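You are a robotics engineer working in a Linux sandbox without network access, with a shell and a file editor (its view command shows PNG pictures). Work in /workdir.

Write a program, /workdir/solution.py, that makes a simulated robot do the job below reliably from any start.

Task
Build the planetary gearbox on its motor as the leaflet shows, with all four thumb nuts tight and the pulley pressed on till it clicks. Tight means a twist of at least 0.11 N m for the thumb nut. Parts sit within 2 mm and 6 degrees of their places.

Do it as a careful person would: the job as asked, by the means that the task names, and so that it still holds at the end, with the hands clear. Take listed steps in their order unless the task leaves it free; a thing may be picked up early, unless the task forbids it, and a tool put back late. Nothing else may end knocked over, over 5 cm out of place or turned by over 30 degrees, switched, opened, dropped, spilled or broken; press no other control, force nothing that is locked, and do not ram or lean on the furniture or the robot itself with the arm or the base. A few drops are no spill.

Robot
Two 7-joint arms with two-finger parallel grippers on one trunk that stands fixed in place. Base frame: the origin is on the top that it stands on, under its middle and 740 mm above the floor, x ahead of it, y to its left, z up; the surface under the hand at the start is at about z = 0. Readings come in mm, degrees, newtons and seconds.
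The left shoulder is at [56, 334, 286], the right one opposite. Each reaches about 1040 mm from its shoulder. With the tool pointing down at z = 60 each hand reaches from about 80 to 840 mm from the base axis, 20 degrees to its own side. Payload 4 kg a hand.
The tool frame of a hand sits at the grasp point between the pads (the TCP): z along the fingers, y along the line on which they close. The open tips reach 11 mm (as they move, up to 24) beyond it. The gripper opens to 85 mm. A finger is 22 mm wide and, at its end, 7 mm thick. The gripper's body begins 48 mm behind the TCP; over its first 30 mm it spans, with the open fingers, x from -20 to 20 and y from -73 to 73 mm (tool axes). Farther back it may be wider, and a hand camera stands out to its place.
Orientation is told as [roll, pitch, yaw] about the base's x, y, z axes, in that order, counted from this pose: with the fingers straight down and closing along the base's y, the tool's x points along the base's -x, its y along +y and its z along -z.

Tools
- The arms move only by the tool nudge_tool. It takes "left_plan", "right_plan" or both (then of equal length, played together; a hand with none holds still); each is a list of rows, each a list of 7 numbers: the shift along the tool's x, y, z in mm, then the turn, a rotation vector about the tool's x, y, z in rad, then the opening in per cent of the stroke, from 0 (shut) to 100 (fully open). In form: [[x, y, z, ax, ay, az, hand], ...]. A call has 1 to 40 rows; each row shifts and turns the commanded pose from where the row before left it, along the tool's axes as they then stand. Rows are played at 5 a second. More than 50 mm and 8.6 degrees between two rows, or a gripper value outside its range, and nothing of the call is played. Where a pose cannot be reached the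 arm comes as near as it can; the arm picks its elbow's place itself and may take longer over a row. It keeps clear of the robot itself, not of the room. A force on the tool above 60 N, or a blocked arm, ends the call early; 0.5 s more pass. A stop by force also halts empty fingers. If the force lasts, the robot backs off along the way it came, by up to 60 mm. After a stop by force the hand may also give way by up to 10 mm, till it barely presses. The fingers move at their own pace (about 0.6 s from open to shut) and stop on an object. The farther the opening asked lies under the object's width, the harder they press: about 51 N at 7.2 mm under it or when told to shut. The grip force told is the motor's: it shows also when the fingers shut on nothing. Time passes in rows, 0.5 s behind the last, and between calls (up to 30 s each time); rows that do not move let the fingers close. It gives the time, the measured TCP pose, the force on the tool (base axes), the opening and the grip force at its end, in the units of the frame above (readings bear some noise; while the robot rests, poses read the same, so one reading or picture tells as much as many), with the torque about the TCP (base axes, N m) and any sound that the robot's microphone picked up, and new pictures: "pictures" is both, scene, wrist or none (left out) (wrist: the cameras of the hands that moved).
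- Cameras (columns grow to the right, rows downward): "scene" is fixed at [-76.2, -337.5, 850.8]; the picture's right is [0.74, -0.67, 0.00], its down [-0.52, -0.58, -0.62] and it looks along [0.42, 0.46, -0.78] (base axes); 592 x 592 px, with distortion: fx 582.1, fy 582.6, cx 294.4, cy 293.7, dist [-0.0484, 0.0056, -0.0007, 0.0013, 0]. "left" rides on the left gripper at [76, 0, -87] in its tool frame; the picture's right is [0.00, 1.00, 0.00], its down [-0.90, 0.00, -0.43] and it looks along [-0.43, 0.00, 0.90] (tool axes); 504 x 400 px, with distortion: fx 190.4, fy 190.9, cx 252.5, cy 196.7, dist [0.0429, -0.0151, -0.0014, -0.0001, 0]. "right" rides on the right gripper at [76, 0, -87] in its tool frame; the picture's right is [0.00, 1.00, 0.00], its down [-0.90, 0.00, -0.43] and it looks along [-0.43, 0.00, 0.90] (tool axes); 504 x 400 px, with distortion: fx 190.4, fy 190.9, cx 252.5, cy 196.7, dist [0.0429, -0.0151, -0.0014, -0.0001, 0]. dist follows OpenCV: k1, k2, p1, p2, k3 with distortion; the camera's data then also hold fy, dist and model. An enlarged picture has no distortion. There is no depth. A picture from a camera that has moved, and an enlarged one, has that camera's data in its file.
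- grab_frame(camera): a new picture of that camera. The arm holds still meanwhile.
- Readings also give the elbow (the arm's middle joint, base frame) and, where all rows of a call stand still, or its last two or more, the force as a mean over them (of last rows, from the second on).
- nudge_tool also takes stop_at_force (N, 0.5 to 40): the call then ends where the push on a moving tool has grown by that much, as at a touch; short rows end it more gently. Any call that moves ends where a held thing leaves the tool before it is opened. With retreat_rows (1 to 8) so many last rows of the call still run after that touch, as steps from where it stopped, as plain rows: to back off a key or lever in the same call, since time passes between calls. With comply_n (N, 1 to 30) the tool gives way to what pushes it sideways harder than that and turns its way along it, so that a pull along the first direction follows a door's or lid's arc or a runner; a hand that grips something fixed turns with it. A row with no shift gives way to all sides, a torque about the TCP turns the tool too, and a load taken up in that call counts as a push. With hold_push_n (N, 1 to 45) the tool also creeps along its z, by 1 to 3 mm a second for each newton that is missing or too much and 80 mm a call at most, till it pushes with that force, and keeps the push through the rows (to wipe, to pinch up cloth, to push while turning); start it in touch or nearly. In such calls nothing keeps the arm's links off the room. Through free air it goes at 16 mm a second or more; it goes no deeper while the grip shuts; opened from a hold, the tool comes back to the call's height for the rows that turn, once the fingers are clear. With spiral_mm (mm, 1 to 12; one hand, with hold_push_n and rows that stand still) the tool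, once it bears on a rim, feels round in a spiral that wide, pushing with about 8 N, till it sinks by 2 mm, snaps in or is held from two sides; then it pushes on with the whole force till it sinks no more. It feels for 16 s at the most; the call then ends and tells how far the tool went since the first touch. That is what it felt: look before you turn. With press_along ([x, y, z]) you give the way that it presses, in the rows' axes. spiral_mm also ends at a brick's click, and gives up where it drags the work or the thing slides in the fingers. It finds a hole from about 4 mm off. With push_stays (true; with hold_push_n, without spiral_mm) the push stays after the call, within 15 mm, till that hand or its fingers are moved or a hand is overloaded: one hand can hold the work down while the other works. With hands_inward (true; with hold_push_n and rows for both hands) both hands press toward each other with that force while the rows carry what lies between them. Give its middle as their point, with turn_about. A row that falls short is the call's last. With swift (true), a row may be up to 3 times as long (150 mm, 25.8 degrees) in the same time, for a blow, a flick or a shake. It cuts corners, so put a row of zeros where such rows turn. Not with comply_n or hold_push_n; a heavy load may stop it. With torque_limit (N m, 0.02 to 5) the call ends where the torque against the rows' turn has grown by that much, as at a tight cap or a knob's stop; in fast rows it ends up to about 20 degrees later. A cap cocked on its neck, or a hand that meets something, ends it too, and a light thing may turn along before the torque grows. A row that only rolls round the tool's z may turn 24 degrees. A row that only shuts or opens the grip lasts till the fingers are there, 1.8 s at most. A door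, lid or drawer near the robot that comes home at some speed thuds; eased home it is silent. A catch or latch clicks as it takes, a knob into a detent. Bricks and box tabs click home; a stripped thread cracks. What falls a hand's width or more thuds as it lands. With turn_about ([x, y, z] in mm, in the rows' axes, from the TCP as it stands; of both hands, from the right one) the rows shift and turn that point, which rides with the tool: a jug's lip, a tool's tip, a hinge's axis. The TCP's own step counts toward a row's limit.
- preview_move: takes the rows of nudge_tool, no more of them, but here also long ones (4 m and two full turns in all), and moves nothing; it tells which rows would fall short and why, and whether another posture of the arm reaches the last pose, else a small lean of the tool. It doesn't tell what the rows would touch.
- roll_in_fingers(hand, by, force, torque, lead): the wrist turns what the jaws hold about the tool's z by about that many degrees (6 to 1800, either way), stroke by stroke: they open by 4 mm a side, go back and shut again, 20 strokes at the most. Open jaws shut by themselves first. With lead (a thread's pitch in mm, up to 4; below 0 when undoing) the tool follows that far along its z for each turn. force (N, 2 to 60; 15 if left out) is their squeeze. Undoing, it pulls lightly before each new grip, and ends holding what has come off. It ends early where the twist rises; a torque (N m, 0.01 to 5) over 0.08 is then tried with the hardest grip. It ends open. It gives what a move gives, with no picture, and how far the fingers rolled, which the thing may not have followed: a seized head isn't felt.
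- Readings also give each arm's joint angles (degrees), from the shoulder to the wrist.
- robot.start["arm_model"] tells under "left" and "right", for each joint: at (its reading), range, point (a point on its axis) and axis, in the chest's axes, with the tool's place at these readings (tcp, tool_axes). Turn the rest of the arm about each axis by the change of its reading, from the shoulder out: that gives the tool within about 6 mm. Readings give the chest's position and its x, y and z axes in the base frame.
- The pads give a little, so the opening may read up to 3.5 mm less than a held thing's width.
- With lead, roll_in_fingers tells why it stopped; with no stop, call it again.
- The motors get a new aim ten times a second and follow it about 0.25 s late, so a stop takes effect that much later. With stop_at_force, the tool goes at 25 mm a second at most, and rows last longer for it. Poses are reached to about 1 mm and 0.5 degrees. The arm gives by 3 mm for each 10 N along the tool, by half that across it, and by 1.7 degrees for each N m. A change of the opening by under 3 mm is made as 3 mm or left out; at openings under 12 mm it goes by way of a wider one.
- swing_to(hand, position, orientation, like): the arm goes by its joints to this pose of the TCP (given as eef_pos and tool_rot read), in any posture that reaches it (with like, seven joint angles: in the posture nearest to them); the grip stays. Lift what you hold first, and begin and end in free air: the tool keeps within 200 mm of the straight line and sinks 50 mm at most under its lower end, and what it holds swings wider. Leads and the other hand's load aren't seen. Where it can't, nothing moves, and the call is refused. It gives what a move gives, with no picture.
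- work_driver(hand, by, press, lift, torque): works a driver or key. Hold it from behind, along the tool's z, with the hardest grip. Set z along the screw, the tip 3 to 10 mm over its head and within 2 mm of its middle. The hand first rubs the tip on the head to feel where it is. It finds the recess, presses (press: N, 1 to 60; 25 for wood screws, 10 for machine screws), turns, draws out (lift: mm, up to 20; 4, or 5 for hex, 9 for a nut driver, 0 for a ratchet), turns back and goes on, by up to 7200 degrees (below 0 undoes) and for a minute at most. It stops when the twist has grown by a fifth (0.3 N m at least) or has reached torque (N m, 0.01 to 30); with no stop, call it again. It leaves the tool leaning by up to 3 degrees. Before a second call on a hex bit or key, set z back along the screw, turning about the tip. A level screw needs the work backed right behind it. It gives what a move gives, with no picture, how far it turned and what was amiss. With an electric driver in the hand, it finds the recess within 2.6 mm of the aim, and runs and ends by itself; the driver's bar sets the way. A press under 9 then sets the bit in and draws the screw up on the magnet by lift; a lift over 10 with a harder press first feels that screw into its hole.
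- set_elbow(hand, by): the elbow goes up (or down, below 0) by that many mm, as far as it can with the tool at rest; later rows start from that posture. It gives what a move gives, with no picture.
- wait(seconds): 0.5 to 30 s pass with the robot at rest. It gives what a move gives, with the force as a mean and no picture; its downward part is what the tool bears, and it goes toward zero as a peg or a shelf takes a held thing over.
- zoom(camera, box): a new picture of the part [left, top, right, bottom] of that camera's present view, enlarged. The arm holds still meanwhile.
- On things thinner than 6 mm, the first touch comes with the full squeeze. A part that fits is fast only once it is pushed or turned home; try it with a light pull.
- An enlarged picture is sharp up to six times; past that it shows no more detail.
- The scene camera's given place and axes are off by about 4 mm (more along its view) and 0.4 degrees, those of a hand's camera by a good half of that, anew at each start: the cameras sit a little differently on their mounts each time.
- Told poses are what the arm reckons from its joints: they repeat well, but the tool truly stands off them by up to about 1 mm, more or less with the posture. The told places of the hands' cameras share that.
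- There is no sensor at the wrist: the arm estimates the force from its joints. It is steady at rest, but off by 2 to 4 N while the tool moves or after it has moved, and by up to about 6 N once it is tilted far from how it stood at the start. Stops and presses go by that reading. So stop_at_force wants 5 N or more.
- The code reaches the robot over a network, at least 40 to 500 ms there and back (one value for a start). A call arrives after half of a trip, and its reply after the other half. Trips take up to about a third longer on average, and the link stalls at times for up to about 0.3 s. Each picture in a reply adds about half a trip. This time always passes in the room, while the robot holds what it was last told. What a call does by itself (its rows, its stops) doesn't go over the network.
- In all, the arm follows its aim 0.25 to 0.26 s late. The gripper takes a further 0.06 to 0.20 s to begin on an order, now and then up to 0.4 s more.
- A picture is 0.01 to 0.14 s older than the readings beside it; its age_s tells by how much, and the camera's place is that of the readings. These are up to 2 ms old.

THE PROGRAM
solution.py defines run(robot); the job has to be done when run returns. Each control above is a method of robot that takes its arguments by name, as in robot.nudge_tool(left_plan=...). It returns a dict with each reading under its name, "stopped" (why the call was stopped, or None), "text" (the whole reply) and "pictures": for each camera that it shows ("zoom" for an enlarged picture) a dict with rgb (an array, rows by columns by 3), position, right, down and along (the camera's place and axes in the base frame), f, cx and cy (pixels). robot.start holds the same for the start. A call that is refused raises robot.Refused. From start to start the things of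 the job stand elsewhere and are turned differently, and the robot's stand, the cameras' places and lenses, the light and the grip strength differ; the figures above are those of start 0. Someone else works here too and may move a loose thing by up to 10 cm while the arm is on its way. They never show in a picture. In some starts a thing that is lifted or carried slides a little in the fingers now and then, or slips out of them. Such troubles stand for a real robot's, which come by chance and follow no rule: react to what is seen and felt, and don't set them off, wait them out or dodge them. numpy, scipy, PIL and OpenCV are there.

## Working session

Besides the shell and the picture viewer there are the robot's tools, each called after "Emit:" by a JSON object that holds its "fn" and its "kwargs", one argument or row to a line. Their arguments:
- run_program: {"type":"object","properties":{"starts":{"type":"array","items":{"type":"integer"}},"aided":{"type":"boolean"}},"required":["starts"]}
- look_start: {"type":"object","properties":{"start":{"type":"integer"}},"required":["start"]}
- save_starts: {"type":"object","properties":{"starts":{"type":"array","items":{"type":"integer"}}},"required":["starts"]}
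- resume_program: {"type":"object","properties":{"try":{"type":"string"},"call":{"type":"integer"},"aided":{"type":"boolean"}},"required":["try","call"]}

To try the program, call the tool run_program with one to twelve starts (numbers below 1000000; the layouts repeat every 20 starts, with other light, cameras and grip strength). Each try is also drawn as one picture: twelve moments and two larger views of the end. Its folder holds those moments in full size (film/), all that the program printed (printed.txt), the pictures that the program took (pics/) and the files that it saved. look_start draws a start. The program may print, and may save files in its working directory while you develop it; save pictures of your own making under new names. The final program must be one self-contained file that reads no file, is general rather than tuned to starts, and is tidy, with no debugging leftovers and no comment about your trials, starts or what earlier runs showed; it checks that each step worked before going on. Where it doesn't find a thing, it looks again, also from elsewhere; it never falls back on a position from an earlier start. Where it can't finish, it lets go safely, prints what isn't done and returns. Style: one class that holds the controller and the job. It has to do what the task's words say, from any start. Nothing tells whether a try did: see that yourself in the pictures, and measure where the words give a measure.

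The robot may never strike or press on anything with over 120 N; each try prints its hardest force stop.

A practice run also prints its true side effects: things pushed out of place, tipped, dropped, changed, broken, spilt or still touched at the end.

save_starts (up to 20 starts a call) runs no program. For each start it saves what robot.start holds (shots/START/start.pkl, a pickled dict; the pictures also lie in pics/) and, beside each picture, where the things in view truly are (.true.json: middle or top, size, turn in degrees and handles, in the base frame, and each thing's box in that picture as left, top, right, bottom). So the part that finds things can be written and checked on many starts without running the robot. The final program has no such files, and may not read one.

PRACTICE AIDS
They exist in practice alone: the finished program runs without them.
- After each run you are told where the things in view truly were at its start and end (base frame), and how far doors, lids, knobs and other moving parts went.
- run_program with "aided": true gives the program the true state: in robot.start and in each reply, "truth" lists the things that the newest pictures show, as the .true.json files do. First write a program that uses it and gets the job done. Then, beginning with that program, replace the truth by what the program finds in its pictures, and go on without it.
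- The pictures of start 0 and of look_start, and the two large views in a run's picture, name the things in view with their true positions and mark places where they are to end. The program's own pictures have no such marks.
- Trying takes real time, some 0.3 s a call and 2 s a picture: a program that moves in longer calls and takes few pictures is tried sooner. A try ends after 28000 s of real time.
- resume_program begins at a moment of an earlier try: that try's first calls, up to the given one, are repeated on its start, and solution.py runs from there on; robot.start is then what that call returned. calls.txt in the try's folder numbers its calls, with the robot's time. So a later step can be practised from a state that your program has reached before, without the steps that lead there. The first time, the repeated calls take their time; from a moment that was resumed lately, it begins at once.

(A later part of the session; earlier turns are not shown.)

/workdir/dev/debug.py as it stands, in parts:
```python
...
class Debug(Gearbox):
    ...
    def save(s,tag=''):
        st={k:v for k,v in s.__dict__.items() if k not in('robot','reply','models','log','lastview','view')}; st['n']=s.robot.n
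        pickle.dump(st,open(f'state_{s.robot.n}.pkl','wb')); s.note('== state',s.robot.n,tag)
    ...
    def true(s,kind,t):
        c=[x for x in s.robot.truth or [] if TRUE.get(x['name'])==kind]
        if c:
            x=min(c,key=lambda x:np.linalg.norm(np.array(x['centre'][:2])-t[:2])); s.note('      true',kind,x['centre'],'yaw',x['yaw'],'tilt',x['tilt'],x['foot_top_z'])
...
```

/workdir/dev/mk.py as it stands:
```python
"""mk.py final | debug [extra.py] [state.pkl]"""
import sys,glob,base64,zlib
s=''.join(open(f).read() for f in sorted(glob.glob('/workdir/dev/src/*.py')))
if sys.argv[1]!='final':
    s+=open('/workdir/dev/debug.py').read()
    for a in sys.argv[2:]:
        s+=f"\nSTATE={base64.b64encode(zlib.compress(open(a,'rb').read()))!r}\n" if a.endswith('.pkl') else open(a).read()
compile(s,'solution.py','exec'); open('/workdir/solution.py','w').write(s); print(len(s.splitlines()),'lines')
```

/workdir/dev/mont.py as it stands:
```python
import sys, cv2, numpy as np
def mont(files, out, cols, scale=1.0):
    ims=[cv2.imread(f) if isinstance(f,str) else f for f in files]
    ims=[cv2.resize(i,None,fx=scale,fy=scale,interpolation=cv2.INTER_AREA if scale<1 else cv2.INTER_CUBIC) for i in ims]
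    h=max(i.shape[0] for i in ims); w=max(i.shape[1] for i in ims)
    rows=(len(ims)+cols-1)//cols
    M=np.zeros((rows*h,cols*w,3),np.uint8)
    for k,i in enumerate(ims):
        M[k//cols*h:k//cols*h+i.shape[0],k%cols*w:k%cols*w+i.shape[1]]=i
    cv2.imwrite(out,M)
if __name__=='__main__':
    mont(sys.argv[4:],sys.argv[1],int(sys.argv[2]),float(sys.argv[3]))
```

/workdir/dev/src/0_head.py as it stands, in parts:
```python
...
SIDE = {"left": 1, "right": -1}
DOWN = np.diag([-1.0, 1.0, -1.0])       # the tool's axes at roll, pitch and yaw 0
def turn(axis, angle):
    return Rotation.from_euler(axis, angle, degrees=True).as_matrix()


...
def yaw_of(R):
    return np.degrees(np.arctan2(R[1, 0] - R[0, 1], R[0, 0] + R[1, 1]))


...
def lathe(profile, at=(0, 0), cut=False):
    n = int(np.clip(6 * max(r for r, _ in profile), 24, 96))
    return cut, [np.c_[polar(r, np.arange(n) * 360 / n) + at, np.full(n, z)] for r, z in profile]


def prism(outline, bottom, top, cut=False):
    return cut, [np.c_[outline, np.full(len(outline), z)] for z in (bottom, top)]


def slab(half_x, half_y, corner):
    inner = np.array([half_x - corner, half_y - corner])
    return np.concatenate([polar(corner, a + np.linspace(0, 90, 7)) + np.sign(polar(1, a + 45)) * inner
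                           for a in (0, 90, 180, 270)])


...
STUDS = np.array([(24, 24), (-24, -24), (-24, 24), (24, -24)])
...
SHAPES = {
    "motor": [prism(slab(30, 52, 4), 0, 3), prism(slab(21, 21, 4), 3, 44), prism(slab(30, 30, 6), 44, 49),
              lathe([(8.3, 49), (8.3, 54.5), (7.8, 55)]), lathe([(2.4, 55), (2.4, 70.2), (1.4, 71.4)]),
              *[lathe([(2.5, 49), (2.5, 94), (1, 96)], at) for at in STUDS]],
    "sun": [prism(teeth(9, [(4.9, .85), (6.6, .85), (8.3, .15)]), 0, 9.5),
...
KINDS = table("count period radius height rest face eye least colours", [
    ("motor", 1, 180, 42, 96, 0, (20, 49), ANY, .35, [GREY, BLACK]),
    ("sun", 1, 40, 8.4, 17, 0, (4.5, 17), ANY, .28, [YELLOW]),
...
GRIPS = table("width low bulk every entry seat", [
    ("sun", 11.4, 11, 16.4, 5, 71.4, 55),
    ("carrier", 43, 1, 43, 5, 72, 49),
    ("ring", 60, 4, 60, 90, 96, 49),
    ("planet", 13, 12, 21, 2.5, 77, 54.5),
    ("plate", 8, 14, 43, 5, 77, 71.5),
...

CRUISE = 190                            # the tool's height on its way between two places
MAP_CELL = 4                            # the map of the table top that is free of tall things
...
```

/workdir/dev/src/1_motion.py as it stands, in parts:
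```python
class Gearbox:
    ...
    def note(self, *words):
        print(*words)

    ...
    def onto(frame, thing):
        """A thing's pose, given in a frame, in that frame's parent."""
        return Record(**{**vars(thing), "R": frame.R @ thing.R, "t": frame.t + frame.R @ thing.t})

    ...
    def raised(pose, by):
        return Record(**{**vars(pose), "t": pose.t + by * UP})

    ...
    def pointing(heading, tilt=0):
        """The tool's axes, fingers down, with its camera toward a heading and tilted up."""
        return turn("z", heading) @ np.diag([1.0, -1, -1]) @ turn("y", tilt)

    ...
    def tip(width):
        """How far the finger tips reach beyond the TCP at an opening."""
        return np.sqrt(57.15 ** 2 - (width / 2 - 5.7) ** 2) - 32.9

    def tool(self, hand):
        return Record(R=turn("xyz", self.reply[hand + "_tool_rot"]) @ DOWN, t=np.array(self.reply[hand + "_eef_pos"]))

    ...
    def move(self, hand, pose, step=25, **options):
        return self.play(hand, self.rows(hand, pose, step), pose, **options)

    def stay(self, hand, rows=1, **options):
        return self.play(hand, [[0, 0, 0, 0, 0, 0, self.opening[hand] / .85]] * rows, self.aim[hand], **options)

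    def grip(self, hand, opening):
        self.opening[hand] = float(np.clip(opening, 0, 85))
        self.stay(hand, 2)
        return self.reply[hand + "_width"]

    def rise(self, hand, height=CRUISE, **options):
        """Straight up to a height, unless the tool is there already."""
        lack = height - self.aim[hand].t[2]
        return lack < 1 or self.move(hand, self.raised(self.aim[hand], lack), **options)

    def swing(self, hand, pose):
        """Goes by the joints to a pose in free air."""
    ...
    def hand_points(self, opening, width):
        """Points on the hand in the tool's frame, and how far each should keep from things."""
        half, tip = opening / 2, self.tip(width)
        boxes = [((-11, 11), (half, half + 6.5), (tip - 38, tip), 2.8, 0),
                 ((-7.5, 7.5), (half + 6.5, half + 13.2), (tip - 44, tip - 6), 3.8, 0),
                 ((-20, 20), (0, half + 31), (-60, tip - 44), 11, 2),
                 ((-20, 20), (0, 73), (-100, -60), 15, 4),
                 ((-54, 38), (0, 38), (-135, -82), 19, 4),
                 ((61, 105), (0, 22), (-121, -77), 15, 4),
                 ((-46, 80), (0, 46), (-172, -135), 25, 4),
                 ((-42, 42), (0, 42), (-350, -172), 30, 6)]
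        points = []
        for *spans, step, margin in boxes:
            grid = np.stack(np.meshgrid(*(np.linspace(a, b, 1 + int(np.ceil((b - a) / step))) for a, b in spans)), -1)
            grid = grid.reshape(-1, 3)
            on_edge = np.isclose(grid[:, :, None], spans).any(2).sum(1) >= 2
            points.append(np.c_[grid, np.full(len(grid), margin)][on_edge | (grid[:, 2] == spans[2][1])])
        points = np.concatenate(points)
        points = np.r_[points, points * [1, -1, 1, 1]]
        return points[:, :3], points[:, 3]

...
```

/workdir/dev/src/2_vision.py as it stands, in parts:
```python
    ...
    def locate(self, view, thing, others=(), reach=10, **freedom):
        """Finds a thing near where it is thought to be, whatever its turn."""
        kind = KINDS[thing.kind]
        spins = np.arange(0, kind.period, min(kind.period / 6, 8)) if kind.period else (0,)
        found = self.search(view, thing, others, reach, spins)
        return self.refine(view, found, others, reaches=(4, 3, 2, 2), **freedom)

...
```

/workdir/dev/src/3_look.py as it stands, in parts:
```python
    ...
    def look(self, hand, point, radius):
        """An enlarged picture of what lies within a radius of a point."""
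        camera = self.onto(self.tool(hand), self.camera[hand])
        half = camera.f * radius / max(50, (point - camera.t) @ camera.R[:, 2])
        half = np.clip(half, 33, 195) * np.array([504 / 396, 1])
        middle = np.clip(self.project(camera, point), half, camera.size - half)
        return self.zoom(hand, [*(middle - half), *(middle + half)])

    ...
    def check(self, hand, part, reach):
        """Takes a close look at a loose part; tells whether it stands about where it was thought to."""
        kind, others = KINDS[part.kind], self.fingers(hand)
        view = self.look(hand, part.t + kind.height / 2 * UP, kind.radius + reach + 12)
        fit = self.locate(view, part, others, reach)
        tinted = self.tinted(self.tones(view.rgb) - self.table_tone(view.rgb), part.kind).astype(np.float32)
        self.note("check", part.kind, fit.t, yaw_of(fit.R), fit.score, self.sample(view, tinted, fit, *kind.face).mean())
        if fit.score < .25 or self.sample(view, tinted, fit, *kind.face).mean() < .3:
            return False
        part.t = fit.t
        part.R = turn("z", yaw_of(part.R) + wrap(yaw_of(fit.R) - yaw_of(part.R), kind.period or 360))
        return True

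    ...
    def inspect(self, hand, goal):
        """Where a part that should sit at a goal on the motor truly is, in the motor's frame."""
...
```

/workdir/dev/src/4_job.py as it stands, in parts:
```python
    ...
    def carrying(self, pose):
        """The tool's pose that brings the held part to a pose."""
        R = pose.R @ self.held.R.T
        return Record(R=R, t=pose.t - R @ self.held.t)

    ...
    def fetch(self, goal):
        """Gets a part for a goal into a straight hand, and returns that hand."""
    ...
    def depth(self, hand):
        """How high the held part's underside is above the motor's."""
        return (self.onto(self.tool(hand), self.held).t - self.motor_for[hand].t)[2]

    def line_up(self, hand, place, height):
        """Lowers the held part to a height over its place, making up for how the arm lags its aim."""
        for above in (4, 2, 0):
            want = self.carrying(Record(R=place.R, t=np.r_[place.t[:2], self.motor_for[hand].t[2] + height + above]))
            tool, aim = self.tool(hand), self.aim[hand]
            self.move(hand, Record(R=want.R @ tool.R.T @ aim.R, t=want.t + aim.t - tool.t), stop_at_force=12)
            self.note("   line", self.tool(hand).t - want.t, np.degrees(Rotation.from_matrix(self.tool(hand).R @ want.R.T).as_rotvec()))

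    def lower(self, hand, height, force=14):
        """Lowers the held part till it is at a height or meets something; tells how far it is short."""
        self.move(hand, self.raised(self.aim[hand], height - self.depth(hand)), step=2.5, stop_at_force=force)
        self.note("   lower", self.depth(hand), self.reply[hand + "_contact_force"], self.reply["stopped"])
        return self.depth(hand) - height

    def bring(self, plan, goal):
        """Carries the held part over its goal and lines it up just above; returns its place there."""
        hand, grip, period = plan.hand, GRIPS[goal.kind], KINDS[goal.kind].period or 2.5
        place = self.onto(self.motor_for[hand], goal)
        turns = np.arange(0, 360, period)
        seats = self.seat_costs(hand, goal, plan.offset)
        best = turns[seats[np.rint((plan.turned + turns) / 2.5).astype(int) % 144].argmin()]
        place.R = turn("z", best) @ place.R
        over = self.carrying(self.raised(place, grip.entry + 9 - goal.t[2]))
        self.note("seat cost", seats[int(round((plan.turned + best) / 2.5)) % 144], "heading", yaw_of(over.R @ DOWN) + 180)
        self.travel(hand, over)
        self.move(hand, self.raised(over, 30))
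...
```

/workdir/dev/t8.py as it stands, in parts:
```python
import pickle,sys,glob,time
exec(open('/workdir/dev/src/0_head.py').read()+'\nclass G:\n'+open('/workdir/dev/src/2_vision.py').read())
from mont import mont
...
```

View /workdir/dev/m.png

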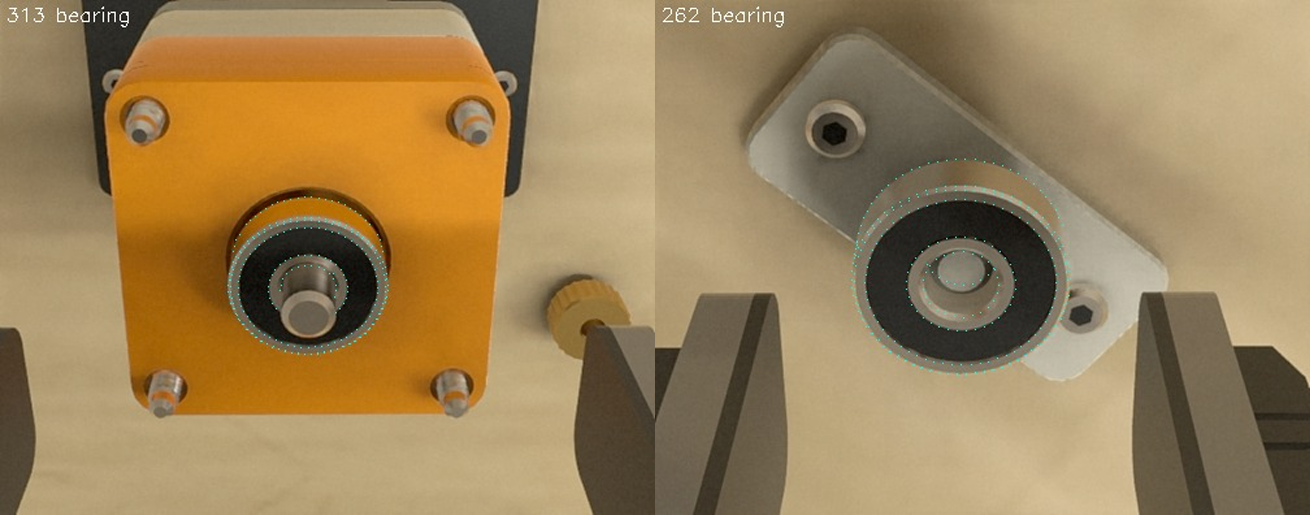

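```bash
cd /workdir/dev; tail -3 ../runs/010_start1/calls.txt | cut -c1-150; python - <<'E'
s=open('src/0_head.py').read()
s=s.replace('''[prism(slab(30, 52, 4), 0, 3), prism(slab(21, 21, 4), 3, 44), prism(slab(30, 30, 6), 44, 49),
              lathe([(8.3, 49), (8.3, 54.5), (7.8, 55)]), lathe([(2.4, 55), (2.4, 70.2), (1.4, 71.4)]),
              *[lathe([(2.5, 49), (2.5, 94), (1, 96)], at) for at in STUDS]]''','''[prism(slab(30, 52, 4), 0, 4), prism(slab(21, 21, 4), 4, 45), prism(slab(30, 30, 6), 45, 50),
              lathe([(8.3, 50), (8.3, 55.5), (7.8, 56)]), lathe([(2.4, 56), (2.4, 71.2), (1.4, 72.4)]),
              *[lathe([(2.5, 50), (2.5, 95), (1, 97)], at) for at in STUDS]]''')
s=s.replace('("motor", 1, 180, 42, 96, 0, (20, 49)','("motor", 1, 180, 42, 97, 0, (20, 50)')
a=s.index('    ("sun", 11.4'); b=s.index('CRUISE =')
s=s[:a]+'''    ("sun", 11.4, 11, 16.4, 5, 72.4, 56),
    ("carrier", 43, 1, 43, 5, 73, 50),
    ("ring", 60, 4, 60, 90, 97, 50),
    ("planet", 13, 12, 21, 2.5, 78, 56),
    ("plate", 8, 14, 43, 5, 78, 73),
    ("cover", 60, 7, 60, 90, 106, 67),
    ("bearing", 24, 2, 24, 5, 106, 83),
    ("nut", 20, 4, 20, 5, 97, 90),
    ("pulley", 26, 1.5, 26, 5, 106, 91)])

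'''+s[b:]
open('src/0_head.py','w').write(s)
s=open('src/1_motion.py').read()
s=s.replace("((-20, 20), (0, half + 31), (-60, tip - 44), 11, 2),","((-20, 20), (half + 12, half + 31), (-60, tip - 44), 10, 2),")
s=s.replace("((-20, 20), (0, 73), (-100, -60), 15, 4),","((-20, 20), (0, 73), (-100, -60), 15, 4),")
open('src/1_motion.py','w').write(s)
s=open('src/3_look.py').read()
s=s.replace("        part.t = fit.t\n","        part.t = np.r_[fit.t[:2], part.t[2]]\n").replace("fit = self.locate(view, part, others, reach)","fit = self.locate(view, part, others, reach, rise=.1)")
open('src/3_look.py','w').write(s)
s=open('src/4_job.py').read()
a=s.index('    def line_up'); b=s.index('    def lower')
s=s[:a]+'''    def line_up(self, hand, place, height):
        """Brings the held part upright to a height over its place."""
        want = self.carrying(Record(R=place.R, t=np.r_[place.t[:2], self.motor_for[hand].t[2] + height]))
        self.move(hand, want, step=3, stop_at_force=12)
        self.note("   line", self.tool(hand).t - want.t, np.degrees(Rotation.from_matrix(self.tool(hand).R @ want.R.T).as_rotvec()))

    def press(self, hand, top, home, opening):
        """Pushes down on the gearbox's axis with the finger tips, from one height to another.
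        Tells how high they ended and whether something clicked."""
        motor = self.motor_for[hand]
        self.grip(hand, opening)
        reach = motor.t[2] + self.tip(opening)
        pose = Record(R=self.pointing(yaw_of(self.aim[hand].R @ DOWN) + 180), t=np.r_[motor.t[:2], reach + top + 2])
        self.move(hand, pose, step=5, stop_at_force=10)
        idle, clicked = self.reply[hand + "_contact_force"][2], False
        for _ in range(14):
            height, force = self.tool(hand).t[2] - reach, self.reply[hand + "_contact_force"][2] - idle
            self.note("   press", height, force, [line for line in self.reply["text"].splitlines() if not line.startswith(("left_", "right_", "chest", "t:"))])
            if force > 50:
                break
            self.move(hand, self.raised(self.aim[hand], -np.clip((54 - force) / 3.3, 2, 8)), step=1.5)
        self.move(hand, pose, step=5)
        return height, clicked

'''+s[b:]
open('src/4_job.py','w').write(s)
E
cat > x1.py <<'E'
def tail(g): return [l for l in g.reply["text"].splitlines() if not l.startswith(("left_", "right_", "chest", "t:"))]
def main(g):
    h='right'
    for k in SIDE: g.motor_for[k].t[2]-=0; g.camera[k].error[:3]+=g.camera[k].R.T@[0,0,-1]
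    for b in g.built: b.t[2]=GRIPS[b.kind].seat
    g.loose=[t for t in g.loose if t.t[1]>-450]
    g.press(h,98,90,12.5)
    g.rise(h,135); g.grip(h,70)
    goal=Record(kind='bearing',R=np.eye(3),t=np.array([0,0,83.])); p=g.inspect(h,goal); g.note(p.t,p.score); g.built.append(p)
    goal=Record(kind='nut',R=np.eye(3),t=np.r_[STUDS[0],90.])
    plan=g.fetch(goal); h=plan.hand; g.bring(plan,goal); g.lower(h,89,8); g.save('nut down')
    for by in (360,360,720,1800):
        g.reply=g.robot.roll_in_fingers(hand=h,by=by,force=15,torque=.13,lead=.8); g.note(by,g.depth(h),tail(g),[k for k in g.reply if not k.startswith(('left_','right_','chest'))])
        g.aim[h]=g.tool(h); g.opening[h]=g.reply[h+'_width']
        g.look(h,g.onto(g.motor_for[h],goal).t,30); g.true('nut',g.tool(h).t)
E
python mk.py debug x1.py ../runs/010_start1/state_313.pkl
```

```text
311 625.3 s nudge_tool
312 627.2 s nudge_tool
313 627.7 s zoom
1155 lines
```

Emit:
{"fn": "resume_program", "kwargs": {
  "try": "010_start1",
  "call": 313,
  "aided": true
}}

```text
start 1: the program ran to its end; ended at 859 s after 37 calls; force stops 0; side effects: none; picture: runs/011_start1/film.png
truly, at the start (base frame, mm): sun gear middle [447.0, 148.0, 9.0], turned -102.0 degrees; planet carrier middle [207.0, -130.0, 14.0], turned -170.0 degrees; ring gear middle [154.0, -16.0, 9.0], turned -40.0 degrees; planet gear middle [376.0, 209.0, 9.0], turned 125.0 degrees; planet gear middle [416.0, 15.0, 9.0], turned -21.0 degrees; planet gear middle [317.0, 272.0, 9.0], turned -164.0 degrees; output plate middle [346.0, 105.0, 17.0], turned -82.0 degrees; gearbox cover middle [323.0, -326.0, 12.0], turned 126.0 degrees; output bearing middle [310.0, -115.0, 15.0], turned -90.0 degrees; thumb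 nut middle [438.0, -194.0, 7.0], turned 96.0 degrees; thumb nut middle [433.0, -118.0, 7.0], turned 144.0 degrees; thumb nut middle [379.0, -51.0, 7.0], turned -158.0 degrees; thumb nut middle [257.0, -62.0, 7.0], turned -29.0 degrees; belt pulley middle [316.0, 182.0, 9.0], turned 118.0 degrees; leaflet middle [587.0, -19.0, 133.0], turned -89.0 degrees
truly, at the end (base frame, mm): ring gear middle [320.0, 10.0, 59.0], turned -90.0 degrees; output plate middle [320.0, 10.0, 90.0], turned -89.0 degrees; gearbox cover middle [320.0, 10.0, 79.0], turned -180.0 degrees; output bearing middle [320.0, 10.0, 87.0], turned -123.0 degrees; thumb nut middle [344.0, 34.0, 96.0], turned 88.0 degrees; thumb nut middle [433.0, -118.0, 7.0], turned 144.0 degrees; thumb nut middle [379.0, -51.0, 7.0], turned -158.0 degrees; thumb nut middle [257.0, -62.0, 7.0], turned -29.0 degrees; belt pulley middle [316.0, 182.0, 9.0], turned 118.0 degrees; leaflet middle [587.0, -19.0, 133.0], turned -89.0 degrees
```

```bash
cd /workdir/runs/011_start1; grep -v '^      #.* \(nudge\|swing\)' log.txt | cut -c1-420; grep -A22 '^#.* roll' text.txt | grep -v '^left_\|chest\|elbow\|joint' | head -14 | cut -c1-400
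```

```text
   press 99.57 0.00 ["right joints allow a turn about the tool's z of: [180.0, -290.0]"]
   press 98.37 11.80 ["right joints allow a turn about the tool's z of: [180.0, -290.0]"]
   press 97.57 26.90 ["right joints allow a turn about the tool's z of: [180.0, -290.0]"]
   press 95.77 38.00 ["right joints allow a turn about the tool's z of: [180.0, -290.0]"]
   press 90.07 37.90 ["right joints allow a turn about the tool's z of: [180.0, -290.0]"]
   press 90.07 46.30 ["right joints allow a turn about the tool's z of: [180.0, -290.0]"]
   press 90.07 52.60 ["right joints allow a turn about the tool's z of: [180.0, -290.0]"]
      true bearing [320.0, 10.0, 87.0] yaw -123.00 tilt 0 [83.0, 90.0]
[-0.08 -0.06 82.75] 0.83
plan nut [ 436.04 -188.55   -0.02] namespace(hand='right', turned=np.int64(45), tilt=0, offset=0, direct=True, cost=np.float64(0.001370295923062046))
check nut [ 439.08 -193.19   -0.03] 0.00 0.73 1.00
      true nut [438.0, -194.0, 7.0] yaw 96.00 tilt 0 [0.0, 13.0]
check nut [ 438.71 -193.96   -0.04] 0.00 0.65 1.00
      true nut [438.0, -194.0, 7.0] yaw 96.00 tilt 0 [0.0, 13.0]
take nut off [-0.03  0.17  0.47]
grip 19.70 37.60
seat cost 0.03 heading 52.17
hold nut moved [-0.54  0.59  0.17] tilt 0.94 spin -0.00 0.62 | free [-2.53 -0.2   2.87] 2.06 0.76 | motor [ 0.1  -0.04  0.01] 0.83
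   line [-0.12  0.04  0.02] [-0.07 -0.   -0.07]
   lower 94.92 [-0.9, -1.8, 1.0] stopped in row 4 (right hand): the force on the tool changed by as much as was asked; the commanded pose now lies on the row's line, as far along as the tool got
== state 342 nut down
      #343 t703 roll_ r [344.7, 34.8, 122.1] [0.9, -0.2, 51.8] F[-0.8, -0.1, 0.4] w29.2/0 J[76, 36, 38, 100, -28, 53, -154] {'by': 360, 'force': 15, 'torque': 0.13, 'lead': 0.8}  
360 94.14 ['fingers rolled: 360.0', 'strokes: 3'] ['stopped', 'text', 't', 'fingers rolled', 'strokes', 'truth', 'pictures']
      true nut [344.0, 34.0, 100.0] yaw 104.00 tilt 0 [94.0, 107.0]
      #345 t735 roll_ r [344.3, 34.5, 121.0] [0.8, -0.1, 51.9] F[0.2, -1.3, 1.2] w29.2/0 J[76, 36, 38, 100, -28, 53, -154] {'by': 360, 'force': 15, 'torque': 0.13, 'lead': 0.8}  
360 93.04 ['fingers rolled: 360.0', 'strokes: 3'] ['stopped', 'text', 't', 'fingers rolled', 'strokes', 'truth', 'pictures']
      true nut [344.0, 34.0, 100.0] yaw 105.00 tilt 0 [93.0, 106.0]
      #347 t793 roll_ r [344.7, 35.3, 120.4] [0.3, -0.8, 51.4] F[0.9, -0.9, 0.3] w29.2/0 J[77, 36, 39, 101, -28, 52, -155] {'by': 720, 'force': 15, 'torque': 0.13, 'lead': 0.8}  
720 92.44 ['fingers rolled: 720.0', 'strokes: 5'] ['stopped', 'text', 't', 'fingers rolled', 'strokes', 'truth', 'pictures']
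      true nut [344.0, 34.0, 98.0] yaw 105.00 tilt 0 [92.0, 105.0]
      #349 t858 roll_ r [344.1, 34.9, 119.0] [-0.4, -1.1, 95.2] F[2.0, 0.1, 1.7] w29.2/0 J[71, 34, 30, 101, -22, 49, -116] {'by': 1800, 'force': 15, 'torque': 0.13, 'lead': 0.8} the twist at the wrist rose to the torque asked for 
1800 91.04 ['fingers rolled: 718.0', 'strokes: 6', 'stopped: the twist at the wrist rose to the torque asked for'] ['stopped', 'text', 't', 'fingers rolled', 'strokes', 'truth', 'pictures']
      true nut [344.0, 34.0, 96.0] yaw 88.00 tilt 0 [90.0, 103.0]
== state 350 end
#343 roll_in_fingers {'hand': 'right', 'by': 360, 'force': 15, 'torque': 0.13, 'lead': 0.8}
t: 702.8
right_eef_pos: [344.7, 34.8, 122.1]
right_tool_rot: [0.9, -0.2, 51.8]
right_contact_force: [-0.8, -0.1, 0.4]
right_mean force: [-0.76, -0.05, 0.37]
right_wrist_torque: [-0.03, -0.1, 0.19]
right_width: 29.2
right_grip_force: 0.0
fingers rolled: 360.0
--
#345 roll_in_fingers {'hand': 'right', 'by': 360, 'force': 15, 'torque': 0.13, 'lead': 0.8}
t: 734.6
right_eef_pos: [344.3, 34.5, 121.0]
```

```bash
cd /workdir/dev; cat > x1.py <<'E'
def tail(g): return [l for l in g.reply["text"].splitlines() if not l.startswith(("left_", "right_", "chest", "t:","right joints"))]
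def main(g):
    h='right'; g.aim[h]=g.tool(h)
    def rot(a):
        g.move(h,Record(R=g.aim[h].R@turn('z',a),t=g.aim[h].t)); g.stay(h,2)
        return round(g.reply[h+'_tool_rot'][2],1),g.reply[h+'_wrist_torque'][2]
    def tr():
        g.look(h,g.tool(h).t-[0,0,25],30); return [(x['yaw'],x['foot_top_z']) for x in g.robot.truth if x['name']=='thumb nut' and x['centre'][2]>50]
    g.note('free',[rot(a) for a in (2,2,2,-2,-2,-2,-2,2)])
    g.grip(h,10); g.note('grip',g.reply[h+'_wrist_torque'],g.reply[h+'_contact_force'],tr())
    for k in range(9):
        g.note([rot(1.5 if k<3 else 4) for i in range(4)],tr(),tail(g))
E
python mk.py debug x1.py ../runs/011_start1/state_350.pkl
```

```text
1152 lines
```

Emit:
{"fn": "resume_program", "kwargs": {
  "try": "011_start1",
  "call": 350,
  "aided": true
}}

```text
start 1: the program ran to its end; ended at 980 s after 99 calls; force stops 0; side effects: gb nut0 is still touched; picture: runs/012_start1/film.png
truly, at the start (base frame, mm): sun gear middle [447.0, 148.0, 9.0], turned -102.0 degrees; planet carrier middle [207.0, -130.0, 14.0], turned -170.0 degrees; ring gear middle [154.0, -16.0, 9.0], turned -40.0 degrees; planet gear middle [376.0, 209.0, 9.0], turned 125.0 degrees; planet gear middle [416.0, 15.0, 9.0], turned -21.0 degrees; planet gear middle [317.0, 272.0, 9.0], turned -164.0 degrees; output plate middle [346.0, 105.0, 17.0], turned -82.0 degrees; gearbox cover middle [323.0, -326.0, 12.0], turned 126.0 degrees; output bearing middle [310.0, -115.0, 15.0], turned -90.0 degrees; thumb nut middle [438.0, -194.0, 7.0], turned 96.0 degrees; thumb nut middle [433.0, -118.0, 7.0], turned 144.0 degrees; thumb nut middle [379.0, -51.0, 7.0], turned -158.0 degrees; thumb nut middle [257.0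, -62.0, 7.0], turned -29.0 degrees; belt pulley middle [316.0, 182.0, 9.0], turned 118.0 degrees; leaflet middle [587.0, -19.0, 133.0], turned -89.0 degrees
truly, at the end (base frame, mm): ring gear middle [320.0, 10.0, 59.0], turned -90.0 degrees; output plate middle [320.0, 10.0, 90.0], turned -89.0 degrees; gearbox cover middle [320.0, 10.0, 79.0], turned 180.0 degrees; output bearing middle [320.0, 10.0, 87.0], turned -123.0 degrees; thumb nut middle [344.0, 34.0, 96.0], turned 80.0 degrees; thumb nut middle [433.0, -118.0, 7.0], turned 144.0 degrees; thumb nut middle [379.0, -51.0, 7.0], turned -158.0 degrees; thumb nut middle [257.0, -62.0, 7.0], turned -29.0 degrees; belt pulley middle [316.0, 182.0, 9.0], turned 118.0 degrees; leaflet middle [587.0, -19.0, 133.0], turned -89.0 degrees
```

```bash
cd /workdir/runs/012_start1; grep -v '^      #' log.txt | cut -c1-300; grep -v '^left_\|^right_\|^chest\|^t:\|^#\|joints allow' text.txt | sort | uniq -c
```

```text
free [(93.2, 0.1), (91.3, 0.0), (89.0, 0.18), (91.2, 0.17), (92.9, 0.12), (95.1, 0.24), (97.0, 0.08), (95.1, 0.18)]
grip [-0.12, -0.09, 0.25] [0.4, -0.1, 3.5] [(88.0, [90.0, 103.0])]
[(93.7, 0.09), (92.3, 0.18), (90.9, 0.14), (89.1, 0.06)] [(86.0, [90.0, 103.0])] []
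[(87.6, 0.1), (86.1, 0.25), (84.6, 0.29), (83.1, 0.25)] [(86.0, [90.0, 103.0])] []
[(81.7, 0.23), (80.1, 0.2), (78.6, 0.22), (77.2, 0.15)] [(85.0, [90.0, 103.0])] []
[(73.4, 0.27), (69.2, 0.14), (65.3, 0.15), (61.2, 0.32)] [(83.0, [90.0, 103.0])] []
[(57.0, 0.25), (53.2, 0.03), (49.3, 0.11), (45.2, 0.11)] [(83.0, [90.0, 103.0])] []
[(41.2, 0.17), (37.1, 0.18), (33.3, 0.12), (29.0, 0.19)] [(82.0, [90.0, 103.0])] []
[(25.3, 0.15), (21.2, 0.23), (17.3, 0.2), (13.2, 0.19)] [(81.0, [90.0, 103.0])] []
[(9.3, 0.15), (4.9, 0.12), (1.1, 0.24), (-3.0, 0.2)] [(80.0, [90.0, 103.0])] []
[(-7.0, 0.27), (-7.4, 0.19), (-7.5, 0.19), (-7.9, 0.19)] [(80.0, [90.0, 103.0])] []
== state 449 end
      3 4.60 times; it has an f, cx and cy of its own
      6 4.62 times; it has an f, cx and cy of its own
      1 4.64 times; it has an f, cx and cy of its own
      2 right hand out of reach, approached as far as the arm can: row 1 (row 1: joint 6, 7 at its end (1 is at the shoulder); short by 1.0 mm and 4.0 degrees)
      1 right hand out of reach, approached as far as the arm can: row 1 (row 1: joint 7 at its end (1 is at the shoulder); short by 0.0 mm and 4.0 degrees)
```

```bash
cd /workdir/runs/012_start1; grep '^      #' log.txt | sed -n '16,19p;40p;60p;80p' | cut -c1-150; awk '/^#380 /,/^#381 /' text.txt | grep -v '^left_\|chest' | cut -c1-200; cd /workdir/dev; python mont.py m.png 3 1 $(ls ../runs/012_start1/v*.jpg | sed -n '1p;5p;9p')
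```

```text
      #366 t879 nudge r [343.7, 35.2, 119.3] [-0.4, -1.0, 95.1] F[0.4, 0.1, 2.4] w29.2/0 J[71, 34, 30, 101, -22, 50, -117]   
      #367 t880 nudge r [343.9, 35.2, 119.3] [-0.4, -1.0, 95.1] F[0.4, -0.1, 3.5] w19.7/39 J[71, 34, 30, 101, -22, 50, -117]   
      #369 t882 nudge r [343.9, 35.3, 119.3] [-0.4, -1.0, 93.9] F[1.1, 0.6, 2.4] w19.7/39 J[72, 34, 30, 101, -22, 50, -118]   
      #370 t884 nudge r [343.9, 35.3, 119.3] [-0.4, -1.1, 93.7] F[1.1, 1.0, 2.4] w19.7/40 J[72, 34, 30, 101, -22, 50, -118]   
      #393 t912 nudge r [344.2, 35.7, 118.9] [-0.1, -1.0, 77.4] F[0.5, -1.7, 2.5] w19.7/39 J[74, 35, 34, 101, -26, 51, -131]   
      #416 t939 nudge r [344.2, 34.7, 118.6] [0.7, -0.8, 37.2] F[0.3, -1.6, 1.7] w19.7/39 J[80, 38, 45, 101, -33, 54, -164]   
      #438 t967 nudge r [343.9, 34.6, 118.8] [1.0, -0.2, -2.8] F[-2.1, -2.4, 1.7] w19.7/40 J[96, 71, 97, 102, -71, 92, -175]   
#380 nudge_tool {'right_plan': [[0.0, 0.0, 0.0, -2.477257560469213e-19, 1.699501327460217e-18, 0.026179938779914952, 11.764705882352942]]}
t: 896.0
right_eef_pos: [344.0, 35.6, 119.0]
right_tool_rot: [-0.4, -1.2, 86.3]
right_contact_force: [-1.1, -0.8, 2.6]
right_wrist_torque: [0.12, -0.11, 0.3]
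right_width: 19.7
right_grip_force: 39.1
right_joint angles: [73.0, 34.8, 32.0, 101.2, -23.9, 49.7, -123.9]
right_elbow: [137.0, -100.1, 630.0]
right joints allow a turn about the tool's z of: [80.0, -360.0]
#381 nudge_tool {'right_plan': [[0, 0, 0, 0, 0, 0, 11.764705882352942], [0, 0, 0, 0, 0, 0, 11.764705882352942]]}
```

View /workdir/dev/m.png

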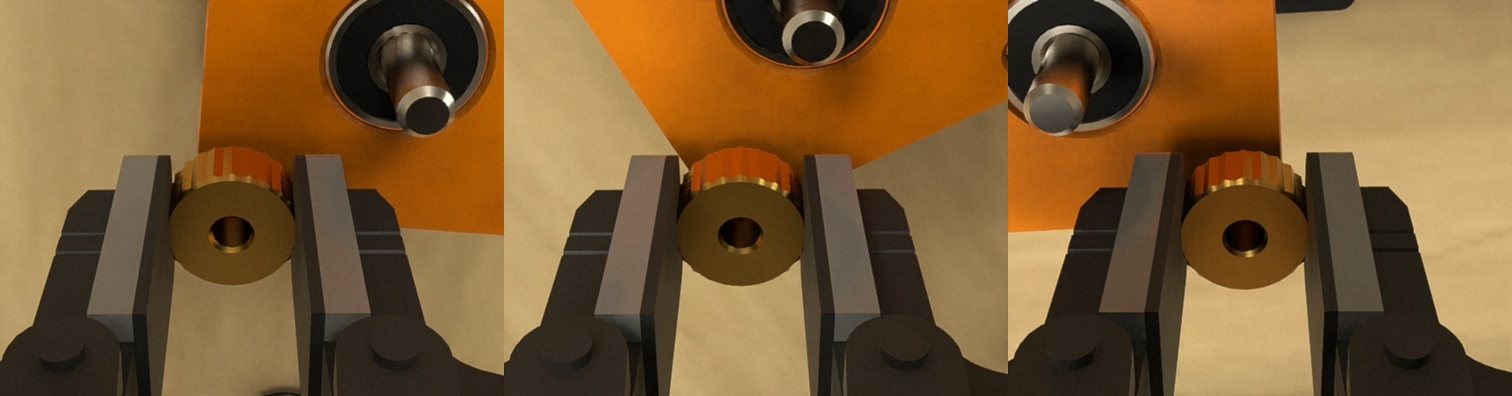

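```bash
cd /workdir/dev; cat > x1.py <<'E'
def tail(g): return [l for l in g.reply["text"].splitlines() if not l.startswith(("left_", "right_", "chest", "t:","right joints"))]
def main(g):
    h='right'; g.aim[h]=g.tool(h)
    def tr():
        g.look(h,g.tool(h).t-[0,0,25],30); return [(x['yaw'],x['foot_top_z']) for x in g.robot.truth if x['name']=='thumb nut' and x['centre'][2]>50]
    t=g.tool(h).t
    for tq in (.13,.13,.16,.16,.2,.25,.3,.4,.5,.7,1.0):
        g.aim[h]=g.tool(h); g.opening[h]=29.2
        g.rise(h,150); g.swing(h,Record(R=g.pointing(-20),t=np.r_[344.2,34.9,150])); g.move(h,Record(R=g.pointing(-20),t=np.r_[344.2,34.9,119]),step=5,stop_at_force=10)
        g.reply=g.robot.roll_in_fingers(hand=h,by=120,force=15,torque=tq,lead=.8); g.note(tq,tail(g),tr(),g.reply[h+'_tool_rot'])
E
python mk.py debug x1.py ../runs/011_start1/state_350.pkl
```

```text
1150 lines
```

Emit:
{"fn": "resume_program", "kwargs": {
  "try": "011_start1",
  "call": 350,
  "aided": true
}}

```text
start 1: the program ran to its end; ended at 1055 s after 55 calls; force stops 0; side effects: none; picture: runs/013_start1/film.png
truly, at the start (base frame, mm): sun gear middle [447.0, 148.0, 9.0], turned -102.0 degrees; planet carrier middle [207.0, -130.0, 14.0], turned -170.0 degrees; ring gear middle [154.0, -16.0, 9.0], turned -40.0 degrees; planet gear middle [376.0, 209.0, 9.0], turned 125.0 degrees; planet gear middle [416.0, 15.0, 9.0], turned -21.0 degrees; planet gear middle [317.0, 272.0, 9.0], turned -164.0 degrees; output plate middle [346.0, 105.0, 17.0], turned -82.0 degrees; gearbox cover middle [323.0, -326.0, 12.0], turned 126.0 degrees; output bearing middle [310.0, -115.0, 15.0], turned -90.0 degrees; thumb nut middle [438.0, -194.0, 7.0], turned 96.0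 degrees; thumb nut middle [433.0, -118.0, 7.0], turned 144.0 degrees; thumb nut middle [379.0, -51.0, 7.0], turned -158.0 degrees; thumb nut middle [257.0, -62.0, 7.0], turned -29.0 degrees; belt pulley middle [316.0, 182.0, 9.0], turned 118.0 degrees; leaflet middle [587.0, -19.0, 133.0], turned -89.0 degrees
truly, at the end (base frame, mm): ring gear middle [320.0, 10.0, 59.0], turned -90.0 degrees; output plate middle [320.0, 10.0, 90.0], turned -89.0 degrees; gearbox cover middle [320.0, 10.0, 79.0], turned -180.0 degrees; output bearing middle [320.0, 10.0, 87.0], turned -123.0 degrees; thumb nut middle [344.0, 34.0, 96.0], turned 70.0 degrees; thumb nut middle [433.0, -118.0, 7.0], turned 144.0 degrees; thumb nut middle [379.0, -51.0, 7.0], turned -158.0 degrees; thumb nut middle [257.0, -62.0, 7.0], turned -29.0 degrees; belt pulley middle [316.0, 182.0, 9.0], turned 118.0 degrees; leaflet middle [587.0, -19.0, 133.0], turned -89.0 degrees
```

```bash
cd /workdir/runs/013_start1; grep -v '^      #' log.txt | cut -c1-300
```

```text
0.13 ['fingers rolled: 0.0', 'strokes: 2', 'stopped: the twist at the wrist rose to the torque asked for'] [(81.0, [90.0, 103.0])] [0.0, 0.2, 159.6]
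0.13 ['fingers rolled: 0.0', 'strokes: 2', 'stopped: the twist at the wrist rose to the torque asked for'] [(81.0, [90.0, 103.0])] [0.0, 0.3, 160.1]
0.16 ['fingers rolled: 1.0', 'strokes: 2', 'stopped: the twist at the wrist rose to the torque asked for'] [(79.0, [90.0, 103.0])] [-0.2, -0.1, 159.8]
0.16 ['fingers rolled: 1.0', 'strokes: 2', 'stopped: the twist at the wrist rose to the torque asked for'] [(79.0, [90.0, 103.0])] [-0.1, -0.1, 158.2]
0.20 ['fingers rolled: 2.0', 'strokes: 2', 'stopped: the twist at the wrist rose to the torque asked for'] [(79.0, [90.0, 103.0])] [0.0, -0.1, 158.8]
0.25 ['fingers rolled: 1.0', 'strokes: 2', 'stopped: the twist at the wrist rose to the torque asked for'] [(78.0, [90.0, 103.0])] [-0.1, -0.2, 152.4]
0.30 ['fingers rolled: 2.0', 'strokes: 2', 'stopped: the twist at the wrist rose to the torque asked for'] [(78.0, [90.0, 103.0])] [0.0, -0.2, 153.0]
0.40 ['fingers rolled: 120.0', 'strokes: 2'] [(76.0, [90.0, 103.0])] [0.2, -0.1, 39.9]
0.50 ['fingers rolled: 120.0', 'strokes: 2'] [(74.0, [90.0, 103.0])] [0.0, -0.1, 40.1]
0.70 ['fingers rolled: 120.0', 'strokes: 2'] [(72.0, [90.0, 103.0])] [-0.1, -0.1, 40.0]
1.00 ['fingers rolled: 120.0', 'strokes: 2'] [(70.0, [90.0, 103.0])] [0.0, -0.2, 40.2]
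== state 405 end
```

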